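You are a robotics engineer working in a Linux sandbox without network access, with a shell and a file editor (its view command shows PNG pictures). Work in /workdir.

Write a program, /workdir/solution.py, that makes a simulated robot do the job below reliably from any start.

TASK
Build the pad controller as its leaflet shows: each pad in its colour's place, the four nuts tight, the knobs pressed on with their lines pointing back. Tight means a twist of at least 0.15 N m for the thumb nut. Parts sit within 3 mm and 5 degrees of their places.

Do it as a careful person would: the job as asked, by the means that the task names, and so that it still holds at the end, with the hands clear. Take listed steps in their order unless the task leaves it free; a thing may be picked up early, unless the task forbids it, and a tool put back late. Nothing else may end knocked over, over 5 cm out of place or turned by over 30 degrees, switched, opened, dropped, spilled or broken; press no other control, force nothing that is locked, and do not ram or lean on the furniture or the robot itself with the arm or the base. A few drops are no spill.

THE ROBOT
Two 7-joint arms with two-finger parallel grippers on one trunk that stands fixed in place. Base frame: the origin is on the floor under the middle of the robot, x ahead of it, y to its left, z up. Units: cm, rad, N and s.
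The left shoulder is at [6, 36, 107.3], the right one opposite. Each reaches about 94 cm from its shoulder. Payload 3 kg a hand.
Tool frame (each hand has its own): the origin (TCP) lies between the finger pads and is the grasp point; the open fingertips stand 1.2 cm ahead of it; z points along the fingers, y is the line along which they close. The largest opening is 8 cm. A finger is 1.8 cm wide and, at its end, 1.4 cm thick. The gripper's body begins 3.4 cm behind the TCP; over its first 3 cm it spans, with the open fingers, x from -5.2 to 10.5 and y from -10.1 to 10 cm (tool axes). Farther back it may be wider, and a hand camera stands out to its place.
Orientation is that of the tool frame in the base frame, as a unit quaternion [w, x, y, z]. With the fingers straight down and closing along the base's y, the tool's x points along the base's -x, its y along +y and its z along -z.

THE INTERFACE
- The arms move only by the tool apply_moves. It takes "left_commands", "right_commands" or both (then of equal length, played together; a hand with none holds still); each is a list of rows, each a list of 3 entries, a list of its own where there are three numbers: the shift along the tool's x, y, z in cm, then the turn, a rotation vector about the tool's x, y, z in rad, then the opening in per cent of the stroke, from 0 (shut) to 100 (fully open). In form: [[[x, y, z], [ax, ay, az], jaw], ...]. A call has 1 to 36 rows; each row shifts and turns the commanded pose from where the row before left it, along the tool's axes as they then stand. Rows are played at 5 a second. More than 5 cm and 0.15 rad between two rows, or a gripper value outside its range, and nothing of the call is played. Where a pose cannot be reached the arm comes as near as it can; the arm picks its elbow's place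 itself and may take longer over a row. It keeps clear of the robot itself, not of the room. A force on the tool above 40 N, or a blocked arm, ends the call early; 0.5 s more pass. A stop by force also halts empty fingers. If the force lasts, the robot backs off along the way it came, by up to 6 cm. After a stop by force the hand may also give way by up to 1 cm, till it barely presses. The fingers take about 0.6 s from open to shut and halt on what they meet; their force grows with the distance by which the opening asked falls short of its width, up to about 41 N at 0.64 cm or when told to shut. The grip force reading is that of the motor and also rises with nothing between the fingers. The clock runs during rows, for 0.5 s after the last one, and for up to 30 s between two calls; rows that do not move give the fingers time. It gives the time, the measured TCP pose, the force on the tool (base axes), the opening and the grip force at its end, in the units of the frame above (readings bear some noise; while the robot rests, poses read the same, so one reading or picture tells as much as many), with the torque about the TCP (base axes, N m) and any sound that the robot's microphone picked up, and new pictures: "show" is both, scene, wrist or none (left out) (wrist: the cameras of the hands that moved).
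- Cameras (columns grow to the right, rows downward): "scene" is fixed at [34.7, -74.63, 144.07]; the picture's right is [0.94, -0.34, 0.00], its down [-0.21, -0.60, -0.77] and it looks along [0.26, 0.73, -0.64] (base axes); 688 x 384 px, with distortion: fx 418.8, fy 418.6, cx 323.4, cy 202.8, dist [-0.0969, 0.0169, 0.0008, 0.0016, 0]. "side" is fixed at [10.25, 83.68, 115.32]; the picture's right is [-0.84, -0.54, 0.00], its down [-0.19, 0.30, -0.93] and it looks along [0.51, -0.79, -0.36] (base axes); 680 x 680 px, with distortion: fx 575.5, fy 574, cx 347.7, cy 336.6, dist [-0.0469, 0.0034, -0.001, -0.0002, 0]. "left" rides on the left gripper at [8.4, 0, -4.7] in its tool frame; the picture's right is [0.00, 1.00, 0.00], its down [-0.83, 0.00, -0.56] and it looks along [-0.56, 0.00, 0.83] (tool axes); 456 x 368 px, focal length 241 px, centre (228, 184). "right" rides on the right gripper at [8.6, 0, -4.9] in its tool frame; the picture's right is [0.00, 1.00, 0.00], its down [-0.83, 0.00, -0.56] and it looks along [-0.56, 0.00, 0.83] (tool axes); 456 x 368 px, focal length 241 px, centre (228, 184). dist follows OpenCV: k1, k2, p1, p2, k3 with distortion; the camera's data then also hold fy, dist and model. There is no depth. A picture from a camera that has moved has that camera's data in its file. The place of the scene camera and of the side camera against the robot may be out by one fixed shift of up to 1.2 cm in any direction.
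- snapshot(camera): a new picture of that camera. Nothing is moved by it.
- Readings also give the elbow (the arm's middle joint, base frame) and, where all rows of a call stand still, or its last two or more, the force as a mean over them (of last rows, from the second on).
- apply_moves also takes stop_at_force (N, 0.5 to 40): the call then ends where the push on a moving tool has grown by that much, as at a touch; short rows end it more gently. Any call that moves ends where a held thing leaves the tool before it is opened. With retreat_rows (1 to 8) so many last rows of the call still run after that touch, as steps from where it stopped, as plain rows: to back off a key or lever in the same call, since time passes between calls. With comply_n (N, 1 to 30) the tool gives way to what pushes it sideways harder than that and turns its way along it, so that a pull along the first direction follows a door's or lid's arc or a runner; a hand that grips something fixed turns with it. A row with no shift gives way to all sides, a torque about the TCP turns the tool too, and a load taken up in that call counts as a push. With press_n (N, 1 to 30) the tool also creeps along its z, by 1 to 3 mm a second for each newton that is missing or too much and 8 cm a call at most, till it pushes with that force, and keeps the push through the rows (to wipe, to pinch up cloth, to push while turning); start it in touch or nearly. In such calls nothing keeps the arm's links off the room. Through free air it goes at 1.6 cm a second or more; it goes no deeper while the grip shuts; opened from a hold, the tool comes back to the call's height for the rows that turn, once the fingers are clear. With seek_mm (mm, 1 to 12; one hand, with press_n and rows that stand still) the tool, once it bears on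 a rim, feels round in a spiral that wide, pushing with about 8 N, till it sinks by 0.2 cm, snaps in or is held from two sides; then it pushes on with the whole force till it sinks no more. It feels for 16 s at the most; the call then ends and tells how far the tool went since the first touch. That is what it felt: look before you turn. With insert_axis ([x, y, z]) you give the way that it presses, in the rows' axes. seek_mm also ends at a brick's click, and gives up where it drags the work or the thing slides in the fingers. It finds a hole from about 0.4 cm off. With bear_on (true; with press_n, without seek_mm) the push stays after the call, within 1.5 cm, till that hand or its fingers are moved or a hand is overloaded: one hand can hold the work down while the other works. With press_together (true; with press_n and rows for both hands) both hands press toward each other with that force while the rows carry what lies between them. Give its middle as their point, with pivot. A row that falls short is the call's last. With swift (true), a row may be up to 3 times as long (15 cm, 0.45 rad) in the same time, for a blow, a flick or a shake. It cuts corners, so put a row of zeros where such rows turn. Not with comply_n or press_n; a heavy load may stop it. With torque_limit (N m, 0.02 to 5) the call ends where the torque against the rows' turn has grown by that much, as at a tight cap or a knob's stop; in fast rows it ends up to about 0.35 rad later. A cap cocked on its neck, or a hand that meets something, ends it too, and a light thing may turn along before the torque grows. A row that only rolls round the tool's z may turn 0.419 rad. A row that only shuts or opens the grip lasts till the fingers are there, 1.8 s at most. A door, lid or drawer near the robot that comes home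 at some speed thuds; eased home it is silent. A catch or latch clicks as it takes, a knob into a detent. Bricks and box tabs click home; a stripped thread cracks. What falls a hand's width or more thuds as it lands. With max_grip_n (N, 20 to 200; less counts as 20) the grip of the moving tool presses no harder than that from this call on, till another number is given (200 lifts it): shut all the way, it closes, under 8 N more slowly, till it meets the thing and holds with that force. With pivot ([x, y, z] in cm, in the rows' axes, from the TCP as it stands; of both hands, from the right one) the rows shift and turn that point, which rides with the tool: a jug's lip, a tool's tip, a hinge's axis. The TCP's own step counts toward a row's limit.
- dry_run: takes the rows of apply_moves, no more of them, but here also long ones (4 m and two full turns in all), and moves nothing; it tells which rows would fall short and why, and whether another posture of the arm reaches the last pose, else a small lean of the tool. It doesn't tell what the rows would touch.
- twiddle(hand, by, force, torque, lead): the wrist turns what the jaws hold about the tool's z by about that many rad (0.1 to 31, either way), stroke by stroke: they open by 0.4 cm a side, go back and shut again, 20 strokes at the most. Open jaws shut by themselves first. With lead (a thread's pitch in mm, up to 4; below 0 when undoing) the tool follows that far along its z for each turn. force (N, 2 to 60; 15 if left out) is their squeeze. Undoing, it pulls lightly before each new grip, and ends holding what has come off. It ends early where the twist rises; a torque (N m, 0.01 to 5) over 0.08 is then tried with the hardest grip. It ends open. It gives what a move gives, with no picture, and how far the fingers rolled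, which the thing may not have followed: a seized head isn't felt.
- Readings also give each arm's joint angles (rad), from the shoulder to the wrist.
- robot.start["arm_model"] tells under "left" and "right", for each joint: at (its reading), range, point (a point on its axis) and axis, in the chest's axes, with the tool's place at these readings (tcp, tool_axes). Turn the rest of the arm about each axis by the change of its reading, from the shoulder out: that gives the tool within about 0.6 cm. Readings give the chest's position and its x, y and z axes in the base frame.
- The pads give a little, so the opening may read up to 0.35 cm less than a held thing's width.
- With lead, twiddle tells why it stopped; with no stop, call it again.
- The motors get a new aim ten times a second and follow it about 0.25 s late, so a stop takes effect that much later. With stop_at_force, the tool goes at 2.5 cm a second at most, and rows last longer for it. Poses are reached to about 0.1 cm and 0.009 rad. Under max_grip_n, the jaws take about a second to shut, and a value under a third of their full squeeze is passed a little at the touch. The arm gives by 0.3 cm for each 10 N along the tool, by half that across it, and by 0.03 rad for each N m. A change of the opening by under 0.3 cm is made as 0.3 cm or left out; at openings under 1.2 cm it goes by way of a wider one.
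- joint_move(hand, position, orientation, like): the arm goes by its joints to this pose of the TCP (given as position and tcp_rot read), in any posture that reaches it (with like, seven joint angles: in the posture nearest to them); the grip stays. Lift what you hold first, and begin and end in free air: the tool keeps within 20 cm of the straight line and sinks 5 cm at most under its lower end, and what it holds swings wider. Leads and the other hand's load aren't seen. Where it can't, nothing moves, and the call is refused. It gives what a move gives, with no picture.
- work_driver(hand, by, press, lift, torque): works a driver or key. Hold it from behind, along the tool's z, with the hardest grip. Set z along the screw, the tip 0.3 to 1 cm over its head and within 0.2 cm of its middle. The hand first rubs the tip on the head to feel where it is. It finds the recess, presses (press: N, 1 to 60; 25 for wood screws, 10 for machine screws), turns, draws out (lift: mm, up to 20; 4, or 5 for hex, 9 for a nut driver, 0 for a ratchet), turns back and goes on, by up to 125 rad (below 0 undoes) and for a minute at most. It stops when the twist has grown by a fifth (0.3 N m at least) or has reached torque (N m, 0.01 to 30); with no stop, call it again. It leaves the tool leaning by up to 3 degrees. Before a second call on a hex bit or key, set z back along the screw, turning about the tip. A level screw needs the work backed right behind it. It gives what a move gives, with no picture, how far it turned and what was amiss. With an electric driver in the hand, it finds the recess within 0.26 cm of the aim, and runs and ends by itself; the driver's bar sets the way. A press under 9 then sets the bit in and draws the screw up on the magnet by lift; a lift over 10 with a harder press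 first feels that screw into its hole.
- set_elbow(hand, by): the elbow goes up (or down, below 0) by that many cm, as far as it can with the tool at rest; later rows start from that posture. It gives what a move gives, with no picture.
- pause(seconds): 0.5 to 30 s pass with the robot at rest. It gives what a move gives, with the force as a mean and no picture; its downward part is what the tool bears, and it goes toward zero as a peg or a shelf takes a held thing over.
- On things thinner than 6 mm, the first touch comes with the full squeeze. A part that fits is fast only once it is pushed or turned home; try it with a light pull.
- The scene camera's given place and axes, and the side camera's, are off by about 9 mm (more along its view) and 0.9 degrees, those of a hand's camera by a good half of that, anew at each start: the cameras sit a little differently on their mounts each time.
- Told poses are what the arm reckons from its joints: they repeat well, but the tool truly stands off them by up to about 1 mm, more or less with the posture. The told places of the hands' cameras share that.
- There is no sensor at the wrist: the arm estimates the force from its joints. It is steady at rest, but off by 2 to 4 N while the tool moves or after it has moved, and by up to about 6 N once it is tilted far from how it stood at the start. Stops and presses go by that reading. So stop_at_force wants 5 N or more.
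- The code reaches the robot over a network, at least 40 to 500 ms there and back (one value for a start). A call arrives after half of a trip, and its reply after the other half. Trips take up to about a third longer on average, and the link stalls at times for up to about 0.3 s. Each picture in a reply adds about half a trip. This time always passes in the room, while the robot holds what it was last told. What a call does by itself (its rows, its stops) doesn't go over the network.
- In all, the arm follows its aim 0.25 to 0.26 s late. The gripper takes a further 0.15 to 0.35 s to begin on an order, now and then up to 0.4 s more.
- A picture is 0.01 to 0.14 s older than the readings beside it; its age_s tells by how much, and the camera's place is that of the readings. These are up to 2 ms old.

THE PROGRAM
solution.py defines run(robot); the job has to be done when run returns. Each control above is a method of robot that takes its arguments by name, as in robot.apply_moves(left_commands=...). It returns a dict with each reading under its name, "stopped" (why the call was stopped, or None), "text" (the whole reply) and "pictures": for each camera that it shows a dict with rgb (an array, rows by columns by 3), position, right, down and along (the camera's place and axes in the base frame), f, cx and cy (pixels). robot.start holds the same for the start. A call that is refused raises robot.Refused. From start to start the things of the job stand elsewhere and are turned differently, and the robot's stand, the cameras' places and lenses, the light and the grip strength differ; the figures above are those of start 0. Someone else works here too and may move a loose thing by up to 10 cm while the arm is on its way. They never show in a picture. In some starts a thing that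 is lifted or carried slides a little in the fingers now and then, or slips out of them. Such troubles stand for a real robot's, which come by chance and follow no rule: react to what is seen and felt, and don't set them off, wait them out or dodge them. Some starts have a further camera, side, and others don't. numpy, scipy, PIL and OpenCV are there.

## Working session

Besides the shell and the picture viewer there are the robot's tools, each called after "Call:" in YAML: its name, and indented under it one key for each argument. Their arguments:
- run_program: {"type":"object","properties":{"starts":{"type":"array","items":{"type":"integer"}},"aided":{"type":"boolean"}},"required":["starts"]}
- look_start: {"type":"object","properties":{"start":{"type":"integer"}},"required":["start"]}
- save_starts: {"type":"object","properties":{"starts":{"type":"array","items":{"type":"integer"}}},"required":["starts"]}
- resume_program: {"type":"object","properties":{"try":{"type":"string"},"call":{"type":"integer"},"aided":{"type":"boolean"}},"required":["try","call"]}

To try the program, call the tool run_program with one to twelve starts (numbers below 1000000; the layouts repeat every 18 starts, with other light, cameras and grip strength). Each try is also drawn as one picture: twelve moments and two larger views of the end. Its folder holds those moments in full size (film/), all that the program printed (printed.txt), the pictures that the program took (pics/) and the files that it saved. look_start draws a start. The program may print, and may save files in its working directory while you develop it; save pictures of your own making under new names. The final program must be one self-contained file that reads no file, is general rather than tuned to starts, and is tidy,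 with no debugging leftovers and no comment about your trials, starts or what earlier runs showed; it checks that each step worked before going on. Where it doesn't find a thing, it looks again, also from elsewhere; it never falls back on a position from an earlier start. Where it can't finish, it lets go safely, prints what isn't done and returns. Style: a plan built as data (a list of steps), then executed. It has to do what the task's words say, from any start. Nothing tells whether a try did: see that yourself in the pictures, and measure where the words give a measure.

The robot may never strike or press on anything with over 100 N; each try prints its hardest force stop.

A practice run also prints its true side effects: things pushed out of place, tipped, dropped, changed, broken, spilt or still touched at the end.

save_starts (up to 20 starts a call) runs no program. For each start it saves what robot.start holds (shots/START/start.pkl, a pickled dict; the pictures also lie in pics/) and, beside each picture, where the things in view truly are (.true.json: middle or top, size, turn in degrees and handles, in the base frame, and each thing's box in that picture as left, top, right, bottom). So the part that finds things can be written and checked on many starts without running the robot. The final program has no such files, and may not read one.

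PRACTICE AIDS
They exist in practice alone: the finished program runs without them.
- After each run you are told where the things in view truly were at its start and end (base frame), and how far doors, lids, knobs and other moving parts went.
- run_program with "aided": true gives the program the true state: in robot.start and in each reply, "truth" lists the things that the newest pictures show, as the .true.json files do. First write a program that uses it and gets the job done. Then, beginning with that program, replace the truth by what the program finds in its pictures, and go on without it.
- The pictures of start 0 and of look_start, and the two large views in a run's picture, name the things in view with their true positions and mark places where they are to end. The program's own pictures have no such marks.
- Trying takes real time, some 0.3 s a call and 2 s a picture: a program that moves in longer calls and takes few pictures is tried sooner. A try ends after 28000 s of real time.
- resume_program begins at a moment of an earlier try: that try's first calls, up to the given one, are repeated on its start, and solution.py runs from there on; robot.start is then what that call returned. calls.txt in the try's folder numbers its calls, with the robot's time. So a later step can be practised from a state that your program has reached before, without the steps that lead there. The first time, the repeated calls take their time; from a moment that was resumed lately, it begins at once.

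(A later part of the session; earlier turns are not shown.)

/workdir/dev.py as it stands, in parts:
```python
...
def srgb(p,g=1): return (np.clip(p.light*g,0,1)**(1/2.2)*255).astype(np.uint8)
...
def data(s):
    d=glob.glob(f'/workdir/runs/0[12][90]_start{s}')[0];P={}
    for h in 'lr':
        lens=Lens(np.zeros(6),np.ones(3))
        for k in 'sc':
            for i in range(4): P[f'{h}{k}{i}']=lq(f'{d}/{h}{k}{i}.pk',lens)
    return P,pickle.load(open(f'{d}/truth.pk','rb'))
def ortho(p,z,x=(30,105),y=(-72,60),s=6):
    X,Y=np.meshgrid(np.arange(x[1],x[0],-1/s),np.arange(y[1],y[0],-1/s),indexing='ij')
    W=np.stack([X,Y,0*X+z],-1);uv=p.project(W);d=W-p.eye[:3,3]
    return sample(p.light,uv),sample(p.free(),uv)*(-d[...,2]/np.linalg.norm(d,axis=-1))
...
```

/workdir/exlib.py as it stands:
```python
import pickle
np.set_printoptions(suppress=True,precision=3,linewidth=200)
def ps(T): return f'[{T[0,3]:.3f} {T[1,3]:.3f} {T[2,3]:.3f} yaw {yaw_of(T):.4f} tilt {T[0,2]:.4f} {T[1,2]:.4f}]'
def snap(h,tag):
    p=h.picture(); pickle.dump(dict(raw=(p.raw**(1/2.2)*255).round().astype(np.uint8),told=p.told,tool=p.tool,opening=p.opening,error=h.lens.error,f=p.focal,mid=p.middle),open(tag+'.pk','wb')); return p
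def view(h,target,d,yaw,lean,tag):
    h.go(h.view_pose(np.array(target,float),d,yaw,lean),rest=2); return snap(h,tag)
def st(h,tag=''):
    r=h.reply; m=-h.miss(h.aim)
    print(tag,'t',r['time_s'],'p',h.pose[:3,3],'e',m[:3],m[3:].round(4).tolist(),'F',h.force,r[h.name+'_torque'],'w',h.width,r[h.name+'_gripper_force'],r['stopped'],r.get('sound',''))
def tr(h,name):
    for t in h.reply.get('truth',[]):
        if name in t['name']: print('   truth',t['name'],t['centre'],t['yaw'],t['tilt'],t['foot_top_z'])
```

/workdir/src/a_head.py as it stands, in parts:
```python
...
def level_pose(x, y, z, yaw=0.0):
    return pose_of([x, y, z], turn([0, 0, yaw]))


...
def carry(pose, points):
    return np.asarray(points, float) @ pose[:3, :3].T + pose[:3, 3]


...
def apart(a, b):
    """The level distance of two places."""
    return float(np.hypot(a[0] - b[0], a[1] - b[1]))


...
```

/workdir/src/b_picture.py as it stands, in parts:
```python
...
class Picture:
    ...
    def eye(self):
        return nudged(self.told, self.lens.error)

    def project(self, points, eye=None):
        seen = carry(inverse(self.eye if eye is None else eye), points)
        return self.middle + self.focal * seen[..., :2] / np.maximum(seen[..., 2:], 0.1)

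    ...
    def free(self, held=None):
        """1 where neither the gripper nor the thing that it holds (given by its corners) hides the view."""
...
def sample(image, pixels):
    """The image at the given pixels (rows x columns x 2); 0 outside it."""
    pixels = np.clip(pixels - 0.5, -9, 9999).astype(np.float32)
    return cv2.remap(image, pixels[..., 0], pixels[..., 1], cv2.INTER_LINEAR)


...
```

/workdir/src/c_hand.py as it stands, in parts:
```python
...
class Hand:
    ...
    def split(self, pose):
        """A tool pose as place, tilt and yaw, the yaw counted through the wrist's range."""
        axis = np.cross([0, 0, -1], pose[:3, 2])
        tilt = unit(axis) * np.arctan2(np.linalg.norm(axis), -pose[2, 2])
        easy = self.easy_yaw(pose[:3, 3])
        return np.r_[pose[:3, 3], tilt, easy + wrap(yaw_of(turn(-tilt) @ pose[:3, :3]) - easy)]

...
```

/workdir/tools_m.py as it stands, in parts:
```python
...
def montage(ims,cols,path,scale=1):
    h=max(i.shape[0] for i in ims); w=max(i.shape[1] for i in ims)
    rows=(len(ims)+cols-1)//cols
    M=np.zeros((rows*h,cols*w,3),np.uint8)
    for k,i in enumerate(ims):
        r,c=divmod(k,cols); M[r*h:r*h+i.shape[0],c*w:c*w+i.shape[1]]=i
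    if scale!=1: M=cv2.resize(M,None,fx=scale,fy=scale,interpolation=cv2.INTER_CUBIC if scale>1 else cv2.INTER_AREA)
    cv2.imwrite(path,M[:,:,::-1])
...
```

View /workdir/tmp/m1.png

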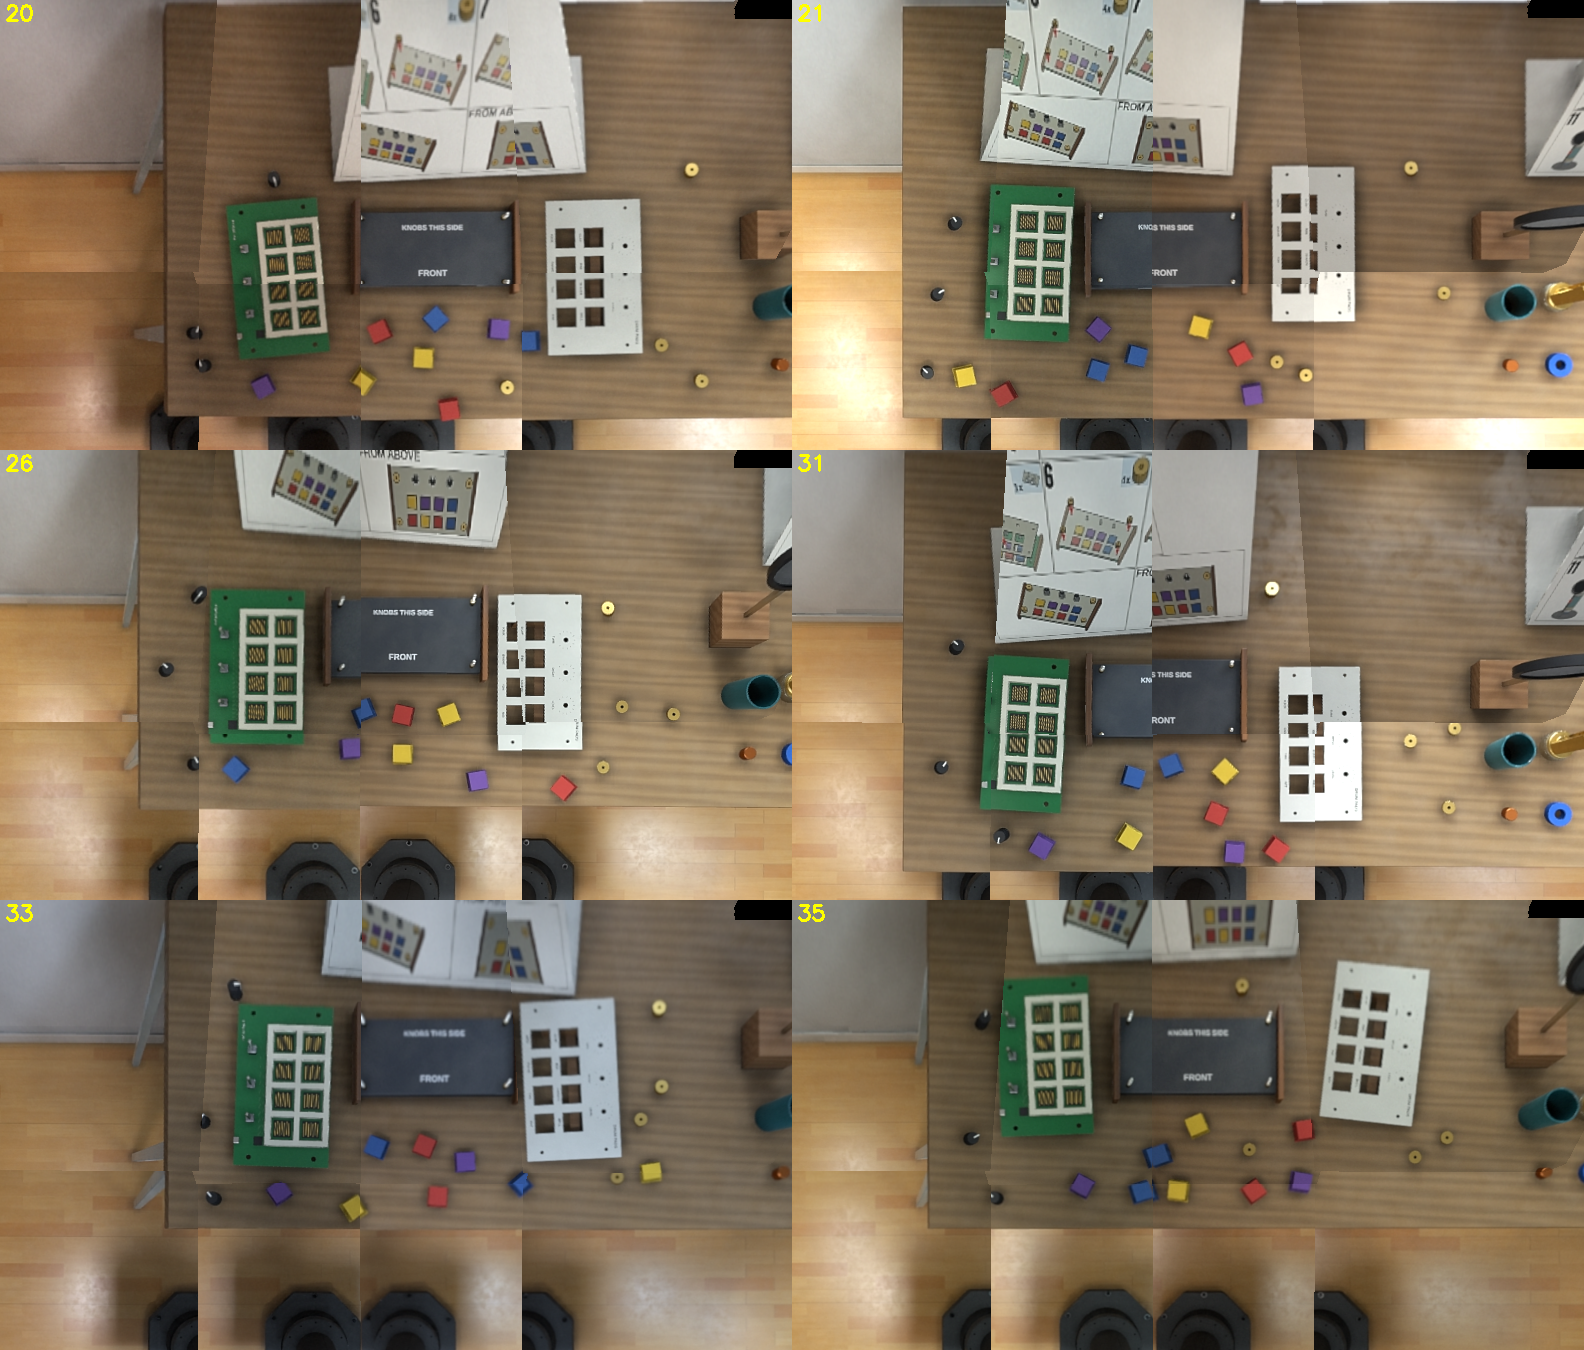

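```bash
cd /workdir; cat > m9.py <<'E'
from dev import *
import matplotlib; matplotlib.use('Agg')
E
python -c "import matplotlib" ; python - <<'E'
from dev import *
rows={}
def ch(c): c=np.maximum(c,1e-3); return np.array([np.log(c[0]/c[1]),np.log(c[2]/c[1]),np.log(c[1])])
for s in range(18,36):
    P,T=data(s)
    for h in 'lr':
        pics=[P[f'{h}s{i}'] for i in range(4)]
        out={}
        # finger white
        fw=[]
        for p in pics:
            m=p.free()==0;m[:4]=m[-4:]=0;m[:,:4]=m[:,-4:]=0
            m=cv2.erode(m.astype(np.uint8),np.ones((15,15),np.uint8))>0
            px=p.raw[m];b=px.mean(1);fw.append(np.median(px[b>np.percentile(b,60)],0))
        out['finger']=[ch(c) for c in fw]
        for p in pics:
            for t in T:
                n=t['name'].split()[0] if 'drum' in t['name'] else t['name'].split()[-1]
                c=np.array(t['centre'],float);c[2]=t['foot_top_z'][1]
                if n=='board': pts=carry(level_pose(*c[:2],76.15,np.radians(t['yaw'])),[[10.7,0,0],[-10.7,0,0],[2.6,6.3,0]])
                elif n=='plate': pts=carry(level_pose(*c[:2],76.2,np.radians(t['yaw'])),[[10.3,0,0],[-10.3,0,0],[10.3,-2.5,0]])
                else: pts=c+np.array([[.55,0,0],[-.55,0,0],[0,.55,0],[0,-.55,0],[.4,.4,0]])
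                uv=p.project(pts)[None]
                if sample(p.free(),uv).min()>0 and apart(c,p.eye[:3,3])<30: out.setdefault(n,[]).append(ch(np.median(sample(p.raw,uv)[0],0)))
            O,w=ortho(p,74,x=(50,85),y=(-50,32),s=2);out.setdefault('table',[]).append(ch(np.median(O[w>.6],0)))
        ref=np.median(out['finger'],0)
        for n,v in out.items(): rows.setdefault(n,[]).extend([a-ref for a in v])
        print(s,h,ref.round(2),np.ptp(out['finger'],axis=0).round(2),'table',(np.median(out['table'],0)-ref).round(2),'plate',(np.median(out.get('plate',[[np.nan]*3]),0)-ref).round(2)) if s<24 else 0
for n,v in rows.items(): print(n,len(v),*[np.percentile(np.array(v)[:,k],[2,25,50,75,98]).round(2) for k in range(3)])
E
```

```text
18 l [ 0.   -0.05 -1.35] [0.05 0.02 0.6 ] table [ 0.37 -0.41 -1.86] plate [nan nan nan]
18 r [-0.04 -0.02 -1.02] [0.07 0.03 0.51] table [ 0.48 -0.67 -1.45] plate [ 0.03 -0.07  0.07]
19 l [-0.05  0.01 -1.05] [0.07 0.06 0.25] table [ 0.25 -0.7  -1.92] plate [nan nan nan]
19 r [-0.14  0.02 -0.6 ] [0.1  0.08 0.27] table [ 0.46 -0.48 -1.89] plate [ 0.06 -0.12  0.08]
20 l [ 0.05  0.01 -1.19] [0.04 0.09 0.5 ] table [ 0.43 -0.67 -2.05] plate [nan nan nan]
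20 r [-0.06  0.02 -0.73] [0.09 0.08 0.69] table [ 0.45 -0.43 -1.97] plate [ 0.03 -0.09 -0.14]
21 l [-0.17  0.06 -0.77] [0.09 0.06 0.62] table [ 0.19 -0.64 -1.84] plate [nan nan nan]
21 r [-0.    0.01 -0.73] [0.08 0.16 0.59] table [ 0.46 -0.59 -1.56] plate [nan nan nan]
22 l [-0.11  0.18 -1.03] [0.07 0.06 0.19] table [ 0.4  -0.58 -1.94] plate [nan nan nan]
22 r [-0.18  0.18 -0.56] [0.07 0.05 0.31] table [ 0.55 -0.62 -2.2 ] plate [ 0.07 -0.12 -0.43]
23 l [-0.12  0.1  -1.05] [0.11 0.07 0.48] table [ 0.32 -0.48 -1.36] plate [nan nan nan]
23 r [-0.08  0.06 -0.43] [0.05 0.02 0.42] table [ 0.46 -0.57 -1.38] plate [ 0.01 -0.08 -0.14]
finger 144 [-0.07 -0.02  0.    0.02  0.11] [-0.07 -0.02  0.    0.02  0.06] [-0.4  -0.1   0.    0.09  0.43]
board 28 [-2.14 -1.89 -1.79 -1.64 -1.52] [-1.23 -1.17 -1.08 -1.05 -0.86] [-1.96 -1.73 -1.57 -1.49 -1.21]
red 96 [1.89 2.1  2.17 2.23 2.31] [-0.31 -0.24 -0.21 -0.18 -0.11] [-3.6  -2.7  -2.42 -2.08 -1.61]
blue 96 [-1.03 -0.97 -0.93 -0.88 -0.58] [0.9  1.04 1.07 1.09 1.16] [-3.06 -2.08 -1.88 -1.61 -1.26]
knob 77 [-0.08  0.05  0.12  0.42  0.64] [-0.75 -0.38 -0.06  0.01  0.12] [-3.53 -2.91 -2.59 -2.23 -1.57]
table 144 [-0.13  0.27  0.41  0.46  0.56] [-0.79 -0.64 -0.57 -0.47 -0.3 ] [-2.51 -1.95 -1.74 -1.37 -0.54]
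yellow 81 [0.32 0.36 0.4  0.44 0.48] [-2.48 -2.36 -2.28 -2.23 -1.9 ] [-1.29 -0.53 -0.28 -0.1   0.4 ]
purple 91 [0.62 0.7  0.74 0.77 0.81] [0.91 1.31 1.35 1.39 1.48] [-2.81 -2.31 -2.07 -1.79 -1.35]
nut 141 [0.07 0.32 0.38 0.42 0.54] [-1.37 -1.21 -1.11 -0.98 -0.18] [-2.07 -1.15 -0.65 -0.24  0.6 ]
plate 26 [-0.02  0.03  0.04  0.06  0.08] [-0.14 -0.12 -0.1  -0.08  0.01] [-0.51 -0.15  0.08  0.23  0.66]Traceback (most recent call last):
  File "<string>", line 1, in <module>
    import matplotlib
ModuleNotFoundError: No module named 'matplotlib'
```

```bash
cd /workdir; cat > m9.py <<'E'
from dev import *
CH={"red":(2.17,-0.21),"yellow":(0.4,-2.28),"blue":(-0.93,1.07),"purple":(0.74,1.35),"green":(-1.79,-1.08),"brass":(0.38,-1.2),"wood":(0.45,-0.58),"grey":(0.03,-0.05)}
COL=np.array([(255,0,0),(255,255,0),(0,0,255),(160,0,255),(0,160,0),(255,160,0),(110,80,50),(255,255,255),(0,0,0)],np.uint8)
def balance(pics):
    fw=[]
    for p in pics:
        m=cv2.erode(np.uint8(p.free()==0),np.ones((15,15),np.uint8),borderValue=0)>0
        px=p.raw[m];b=px.mean(1);fw.append(np.median(px[b>np.percentile(b,60)],0))
    w=np.median(fw,0);pics[0].lens.gains=w[1]/w
def labels(p):
    L=np.log(cv2.GaussianBlur(p.light,(0,0),.8)+.002);c=L[...,[0,2]]-L[...,1:2]
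    k=np.argmin(((c[...,None,:]-np.array(list(CH.values())))**2).sum(-1),-1)
    w=np.median(L[...,1][k==6]);k[(k==7)&(L[...,1]<w+.6)]=8
    return k
if __name__=='__main__':
  ims=[]
  for s,t in ((20,'ls1'),(21,'rs0'),(23,'rs1'),(31,'rs3'),(33,'rs0'),(35,'rs1')):
    P,T=data(s)
    for h in 'lr': balance([P[f'{h}s{i}'] for i in range(4)])
    ims+=[srgb(P[t])[::-1,::-1],COL[labels(P[t])][::-1,::-1]]
  montage(ims,4,'tmp/m1.png')
E
python m9.py
```

```text
(no output)
```

View /workdir/tmp/m1.png

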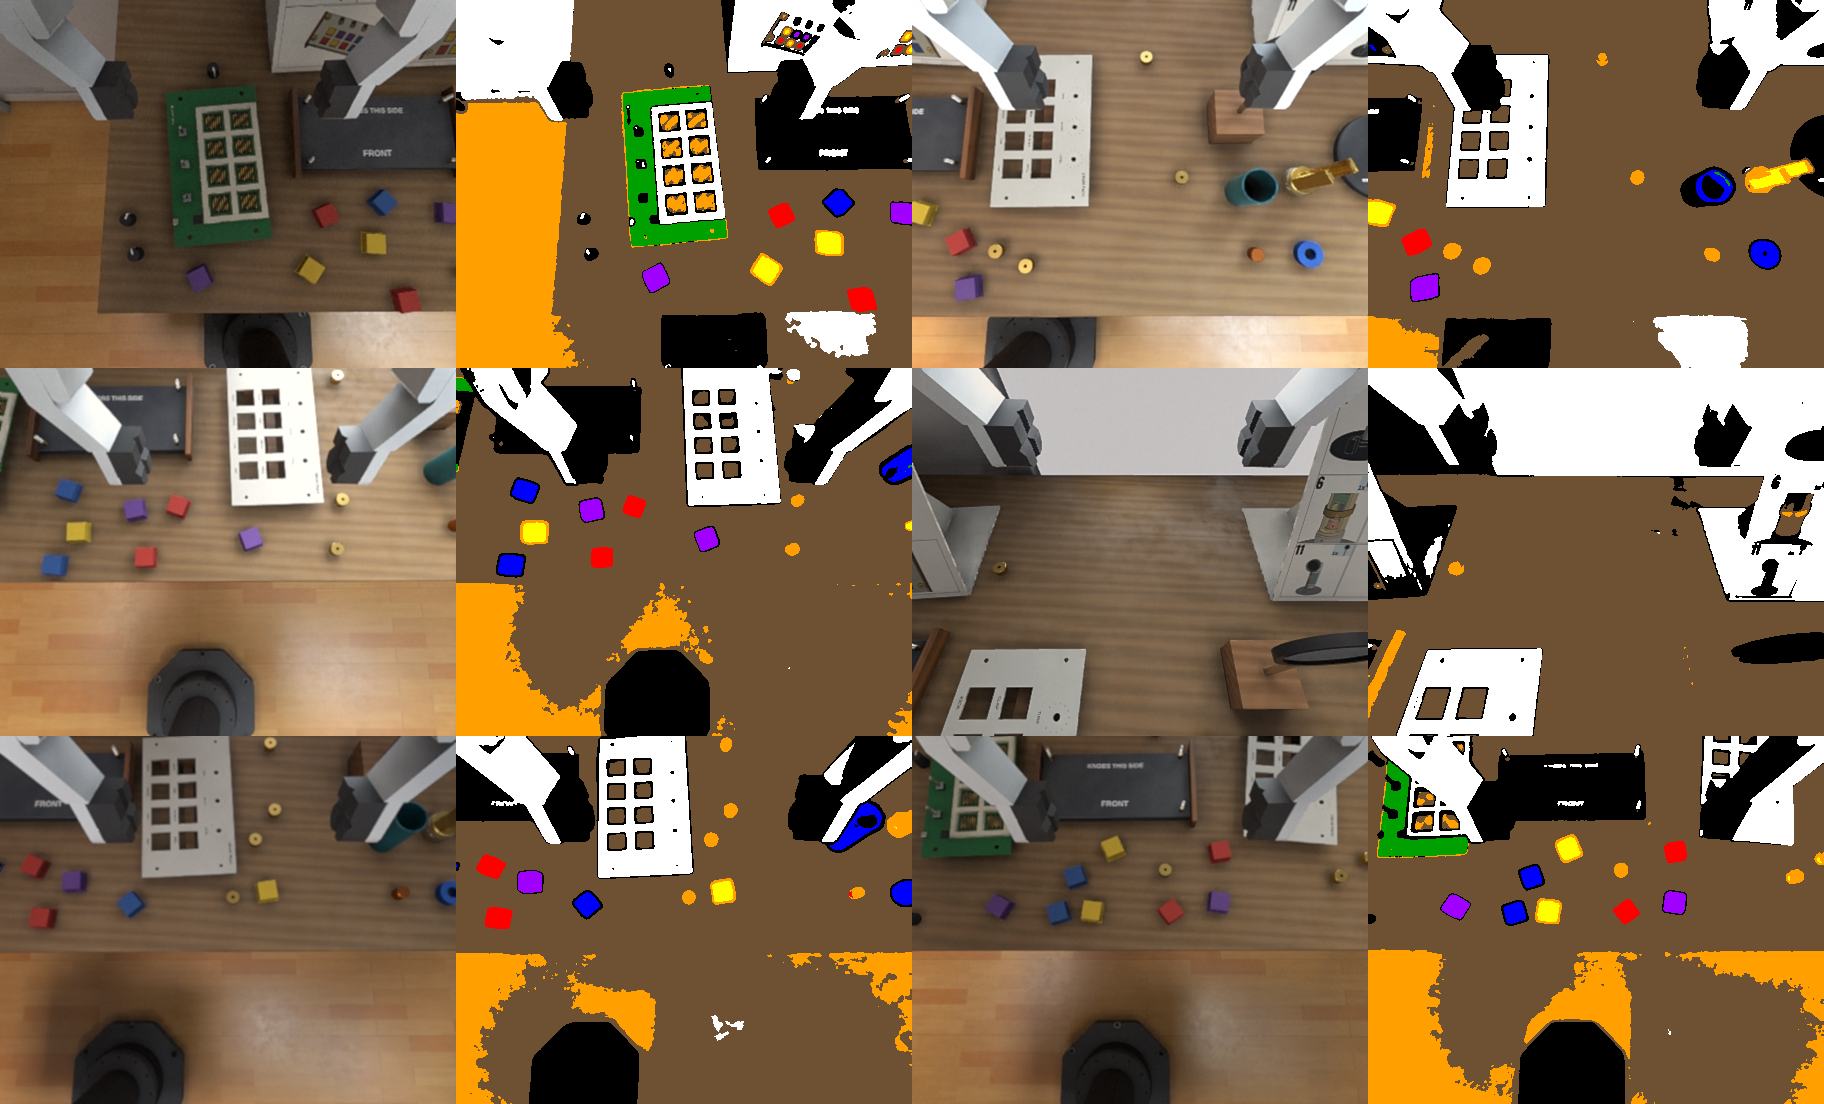

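```bash
cd /workdir; python - <<'E'
from m9 import *
def ch(p,pts):
    uv=p.project(np.array(pts,float))[None];c=np.median(sample(p.light,uv)[0],0);return np.log([c[0]/c[1],c[2]/c[1],c[1]]).round(2)
for s,things in ((21,dict(block=(67.5,-57.5,78.5),cup=(54.3,-58.5,77),orange=(44,-59.5,75.3),ring=(45.5,-68,75),table=(60,-42,74))),(31,dict(block=(67,-57.5,78.5),cup=(54.3,-58.5,77),orange=(44,-59.3,75.3),ring=(45.5,-68,75),table=(66,-44,74))),(33,dict(block=(82,-70,78.5),orange=(59.5,-70,75.3),table=(70,-57,74))),(26,dict(block=(77.5,-63,78.5),orange=(54.5,-64.5,75.3),table=(70,-50,74)))):
    P,T=data(s);balance([P[f'rs{i}'] for i in range(4)])
    for t in ('rs0','rs3','rc0'): print(s,t,{k:ch(P[t],[v]).tolist() for k,v in things.items() if sample(P[t].free(),P[t].project(np.array([[v]],float)))[0,0]})
for run,t,g in ((15,'k00',0),(15,'k01',0)):
    p=lp(run,t);balance([p]);
    for name,(u,v) in dict(trestle=(530-0,720-516),t2=(1190-638,670-516),table=(400,400)).items():
        u,v=455-u/1.4,367-v/1.4;c=sample(p.light,np.array([[[u,v]]]))[0,0];print(t,name,np.log([c[0]/c[1],c[2]/c[1],c[1]+1e-9]).round(2))
E
```

```text
21 rs0 {'cup': [0.3199999928474426, -0.5699999928474426, -7.679999828338623], 'orange': [1.1699999570846558, -1.5299999713897705, -1.8300000429153442], 'ring': [-1.2300000190734863, 1.3200000524520874, -1.659999966621399], 'table': [0.4699999988079071, -0.6600000262260437, -1.5700000524520874]}
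21 rs3 {'block': [0.6299999952316284, -0.6299999952316284, -2.619999885559082], 'table': [0.4699999988079071, -0.6499999761581421, -2.4100000858306885]}
21 rc0 {'table': [0.46000000834465027, -0.6600000262260437, -2.069999933242798]}
31 rs0 {'cup': [-0.12999999523162842, -0.3100000023841858, -7.960000038146973], 'orange': [1.2100000381469727, -1.5399999618530273, -2.069999933242798], 'ring': [-1.2999999523162842, 1.2599999904632568, -1.7200000286102295], 'table': [0.3700000047683716, -0.5400000214576721, -1.2599999904632568]}
31 rs3 {'block': [0.5799999833106995, -0.6100000143051147, -2.200000047683716], 'table': [0.4399999976158142, -0.5799999833106995, -2.1700000762939453]}
31 rc0 {'table': [0.4000000059604645, -0.5600000023841858, -1.350000023841858]}
33 rs0 {'orange': [1.340000033378601, -1.6699999570846558, -3.5999999046325684]}
33 rs3 {'block': [0.6499999761581421, -0.6499999761581421, -2.7799999713897705], 'table': [0.5299999713897705, -0.6899999976158142, -2.369999885559082]}
33 rc0 {}
26 rs0 {'orange': [1.309999942779541, -1.659999966621399, -2.809999942779541], 'table': [0.4300000071525574, -0.6299999952316284, -1.559999942779541]}
26 rs3 {'block': [0.6200000047683716, -0.6899999976158142, -2.109999895095825], 'table': [0.47999998927116394, -0.6700000166893005, -1.9700000286102295]}
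26 rc0 {'table': [0.47999998927116394, -0.6899999976158142, -1.7699999809265137]}
k00 trestle [ 0.59 -0.88 -3.83]
k00 t2 [ 0.36 -0.57 -2.96]
k00 table [ 0.42 -0.7  -2.85]
k01 trestle [ 0.39 -0.61 -3.13]
k01 t2 [ 0.73 -1.05 -4.48]
k01 table [ 0.46 -0.62 -3.04]
```

```bash
cd /workdir; python - <<'E'
from m9 import *
ims=[]
def hue(p):
    L=np.log(cv2.GaussianBlur(p.light,(0,0),1.5)+.002);c=L[...,[0,2]]-L[...,1:2];k=labels(p)
    h=c[...,0]+.7*c[...,1];h-=np.median(h[k==6])
    I=cv2.applyColorMap(np.uint8(np.clip(128+h*600,0,255)),cv2.COLORMAP_JET)[...,::-1].copy();I[k!=6]=0;return I[::-1,::-1]
for s,t in ((21,'rs0'),(31,'rs3'),(33,'rs3'),(20,'rs0'),(35,'ls1')):
    P,T=data(s);balance([P[f'{t[0]}s{i}'] for i in range(4)]);ims+=[srgb(P[t])[::-1,::-1],hue(P[t])]
p=lp(15,'k10');balance([p]);ims+=[srgb(p)[::-1,::-1],hue(p)]
montage(ims,4,'tmp/m1.png',.9)
E
```

```text
(no output)
```

View /workdir/tmp/m1.png

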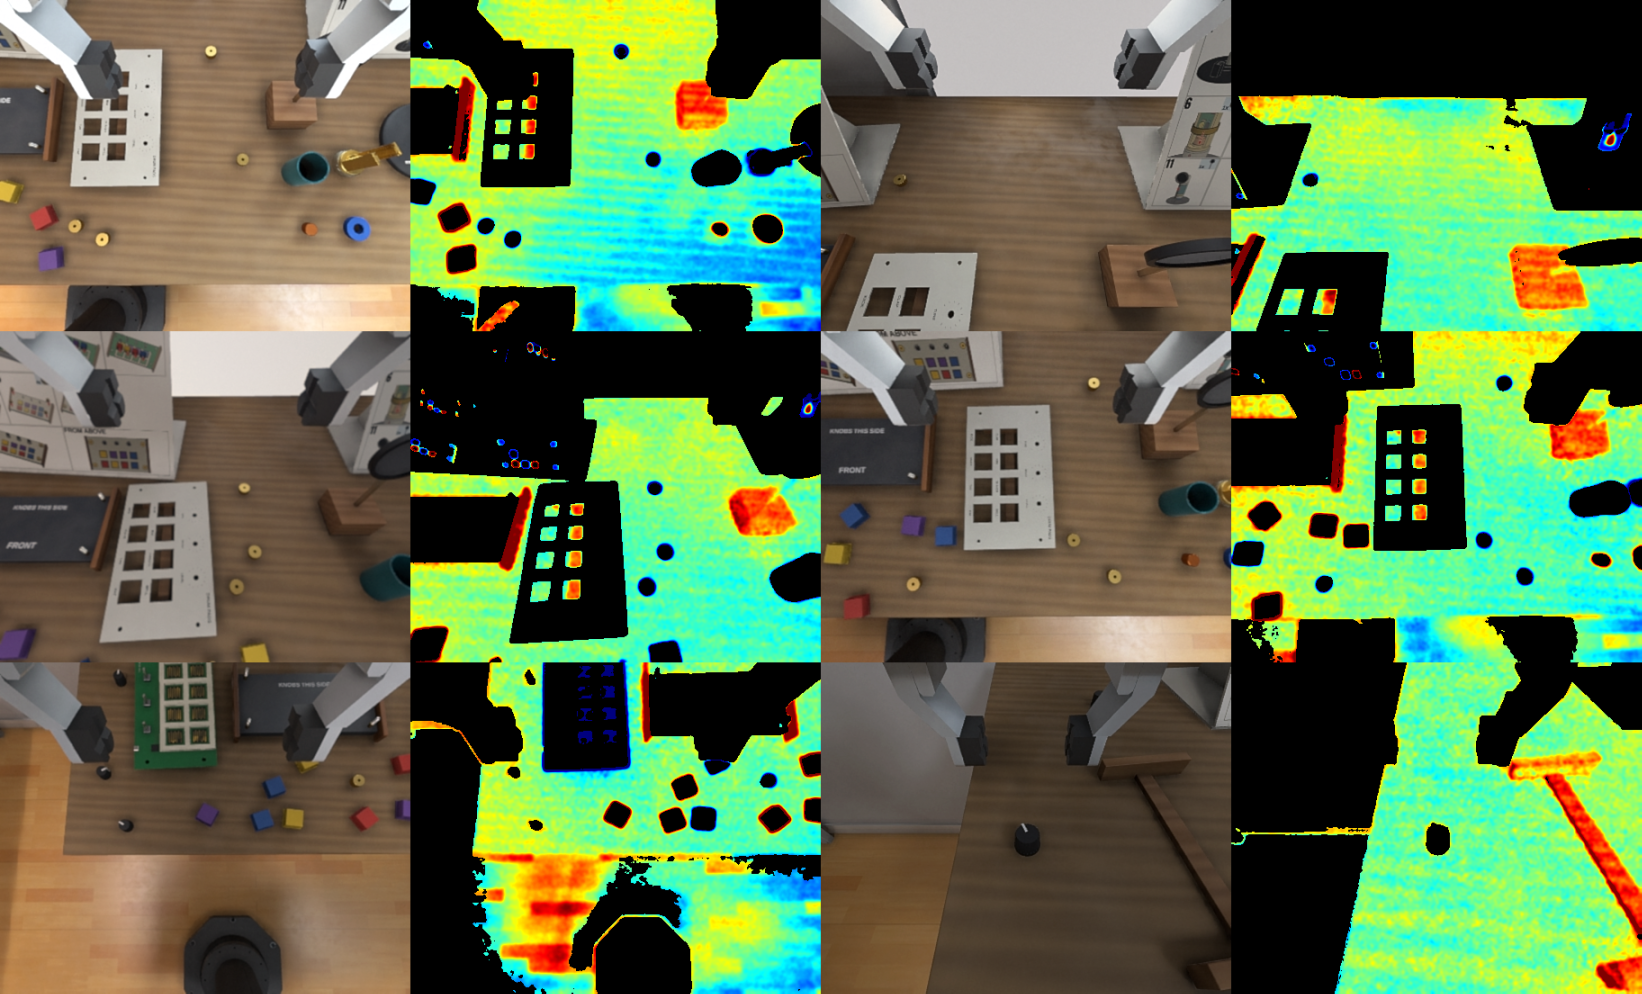

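```bash
cd /workdir; ls; cat mk.sh; wc -l src/*.py; cat src/a_head.py
```

```text
__pycache__
base.py
dev.py
ex1.py
ex10.py
ex11.py
ex12.py
ex2.py
ex3.py
ex4.py
ex5.py
ex6.py
ex7.py
ex8.py
ex9.py
exlib.py
kin.py
m1.py
m2.py
m3.py
m4.py
m5.py
m6.py
m7.py
m8.py
m9.py
meas.py
mk.sh
pics
runs
shots
solution.py
src
start0
tmp
tools_m.py
#!/bin/bash
# usage: mk.sh experiment.py
cd /workdir; cat src/[a-y]_*.py exlib.py "$1" > solution.py; python -m py_compile solution.py
  103 src/a_head.py
  192 src/b_picture.py
   86 src/c_hand.py
  381 total
"""Builds the pad controller: board, pads, face plate, thumb nuts and knobs.

Lengths are in cm, angles in rad. A pose is a 4 x 4 matrix. The kit's axes are those of someone who sits before the
controller: x to the right, y to the back, z up. Board and plate have their origin in the middle of their top face,
the base in the middle of its floor, small parts in the middle of their foot.
"""
from collections import namedtuple
from dataclasses import dataclass
from itertools import product

import cv2
import numpy as np
from scipy.spatial.transform import Rotation

# ---------------------------------------------------------------- the kit and the robot

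SHEET = (12.4, 7.3)  # half sizes of board and plate
POCKETS = [((column - 1.5) * 4.4, -row * 4.4) for row in range(2) for column in range(4)]  # back row first
STUDS = [(-11.1, 5.0), (11.1, 5.0), (-11.1, -5.0), (11.1, -5.0)]
SHAFTS = [(-5.2, 4.9), (0.0, 4.9), (5.2, 4.9)]
FLOOR_HEIGHT = 1.6  # of the base's floor over the table
TRESTLE_HEIGHT = 2.0
BOARD_THICKNESS, PLATE_THICKNESS = 0.16, 0.2
GRID_HEIGHT = 0.3
SPACER_HEIGHT, STUD_HEIGHT = 0.85, 2.2  # over the base's floor
TIP = 1.2  # of the fingers, ahead of the TCP
LENS_AXES = Rotation.from_euler("zy", [np.pi / 2, -0.5973]).as_matrix()  # right, down and along in the tool's axes


# ---------------------------------------------------------------- geometry

def turn(vector):
    return cv2.Rodrigues(np.asarray(vector, float))[0]


def turn_vector(matrix):
    return Rotation.from_matrix(matrix).as_rotvec()


def pose_of(place, axes=None):
    pose = np.eye(4)
    pose[:3, 3] = place
    if axes is not None:
        pose[:3, :3] = axes
    return pose


def level_pose(x, y, z, yaw=0.0):
    return pose_of([x, y, z], turn([0, 0, yaw]))


def tool_pose(place, yaw=0.0, lean=0.0, lean_way=None):
    """Fingers down with the camera looking along yaw; the fingertips then lean out towards lean_way."""
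    way = yaw if lean_way is None else lean_way
    tilt = turn(lean * np.array([np.sin(way), -np.cos(way), 0]))
    return pose_of(place, tilt @ turn([0, 0, yaw]) @ np.diag([-1.0, 1.0, -1.0]))


def moved(pose, shift):
    return pose_of(shift) @ pose


def nudged(pose, change):
    """The pose shifted and turned along its own axes."""
    return pose @ pose_of(change[:3], turn(change[3:6]))


def inverse(pose):
    return pose_of(-pose[:3, :3].T @ pose[:3, 3], pose[:3, :3].T)


def carry(pose, points):
    return np.asarray(points, float) @ pose[:3, :3].T + pose[:3, 3]


def yaw_of(pose):
    return np.arctan2(-pose[0, 1], pose[1, 1])


def tilt_of(pose):
    return np.arctan2(np.hypot(pose[0, 2], pose[1, 2]), abs(pose[2, 2]))


def wrap(angle, period=2 * np.pi):
    return (angle + period / 2) % period - period / 2


def unit(vectors):
    return vectors / np.maximum(np.linalg.norm(vectors, axis=-1, keepdims=True), 1e-9)


def apart(a, b):
    """The level distance of two places."""
    return float(np.hypot(a[0] - b[0], a[1] - b[1]))


def corners(*spans):
    return np.array(list(product(*spans)), float)


MOUNT = pose_of([8.6, 0, -4.9], LENS_AXES)  # where a hand's camera is meant to sit, in the tool's frame
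```

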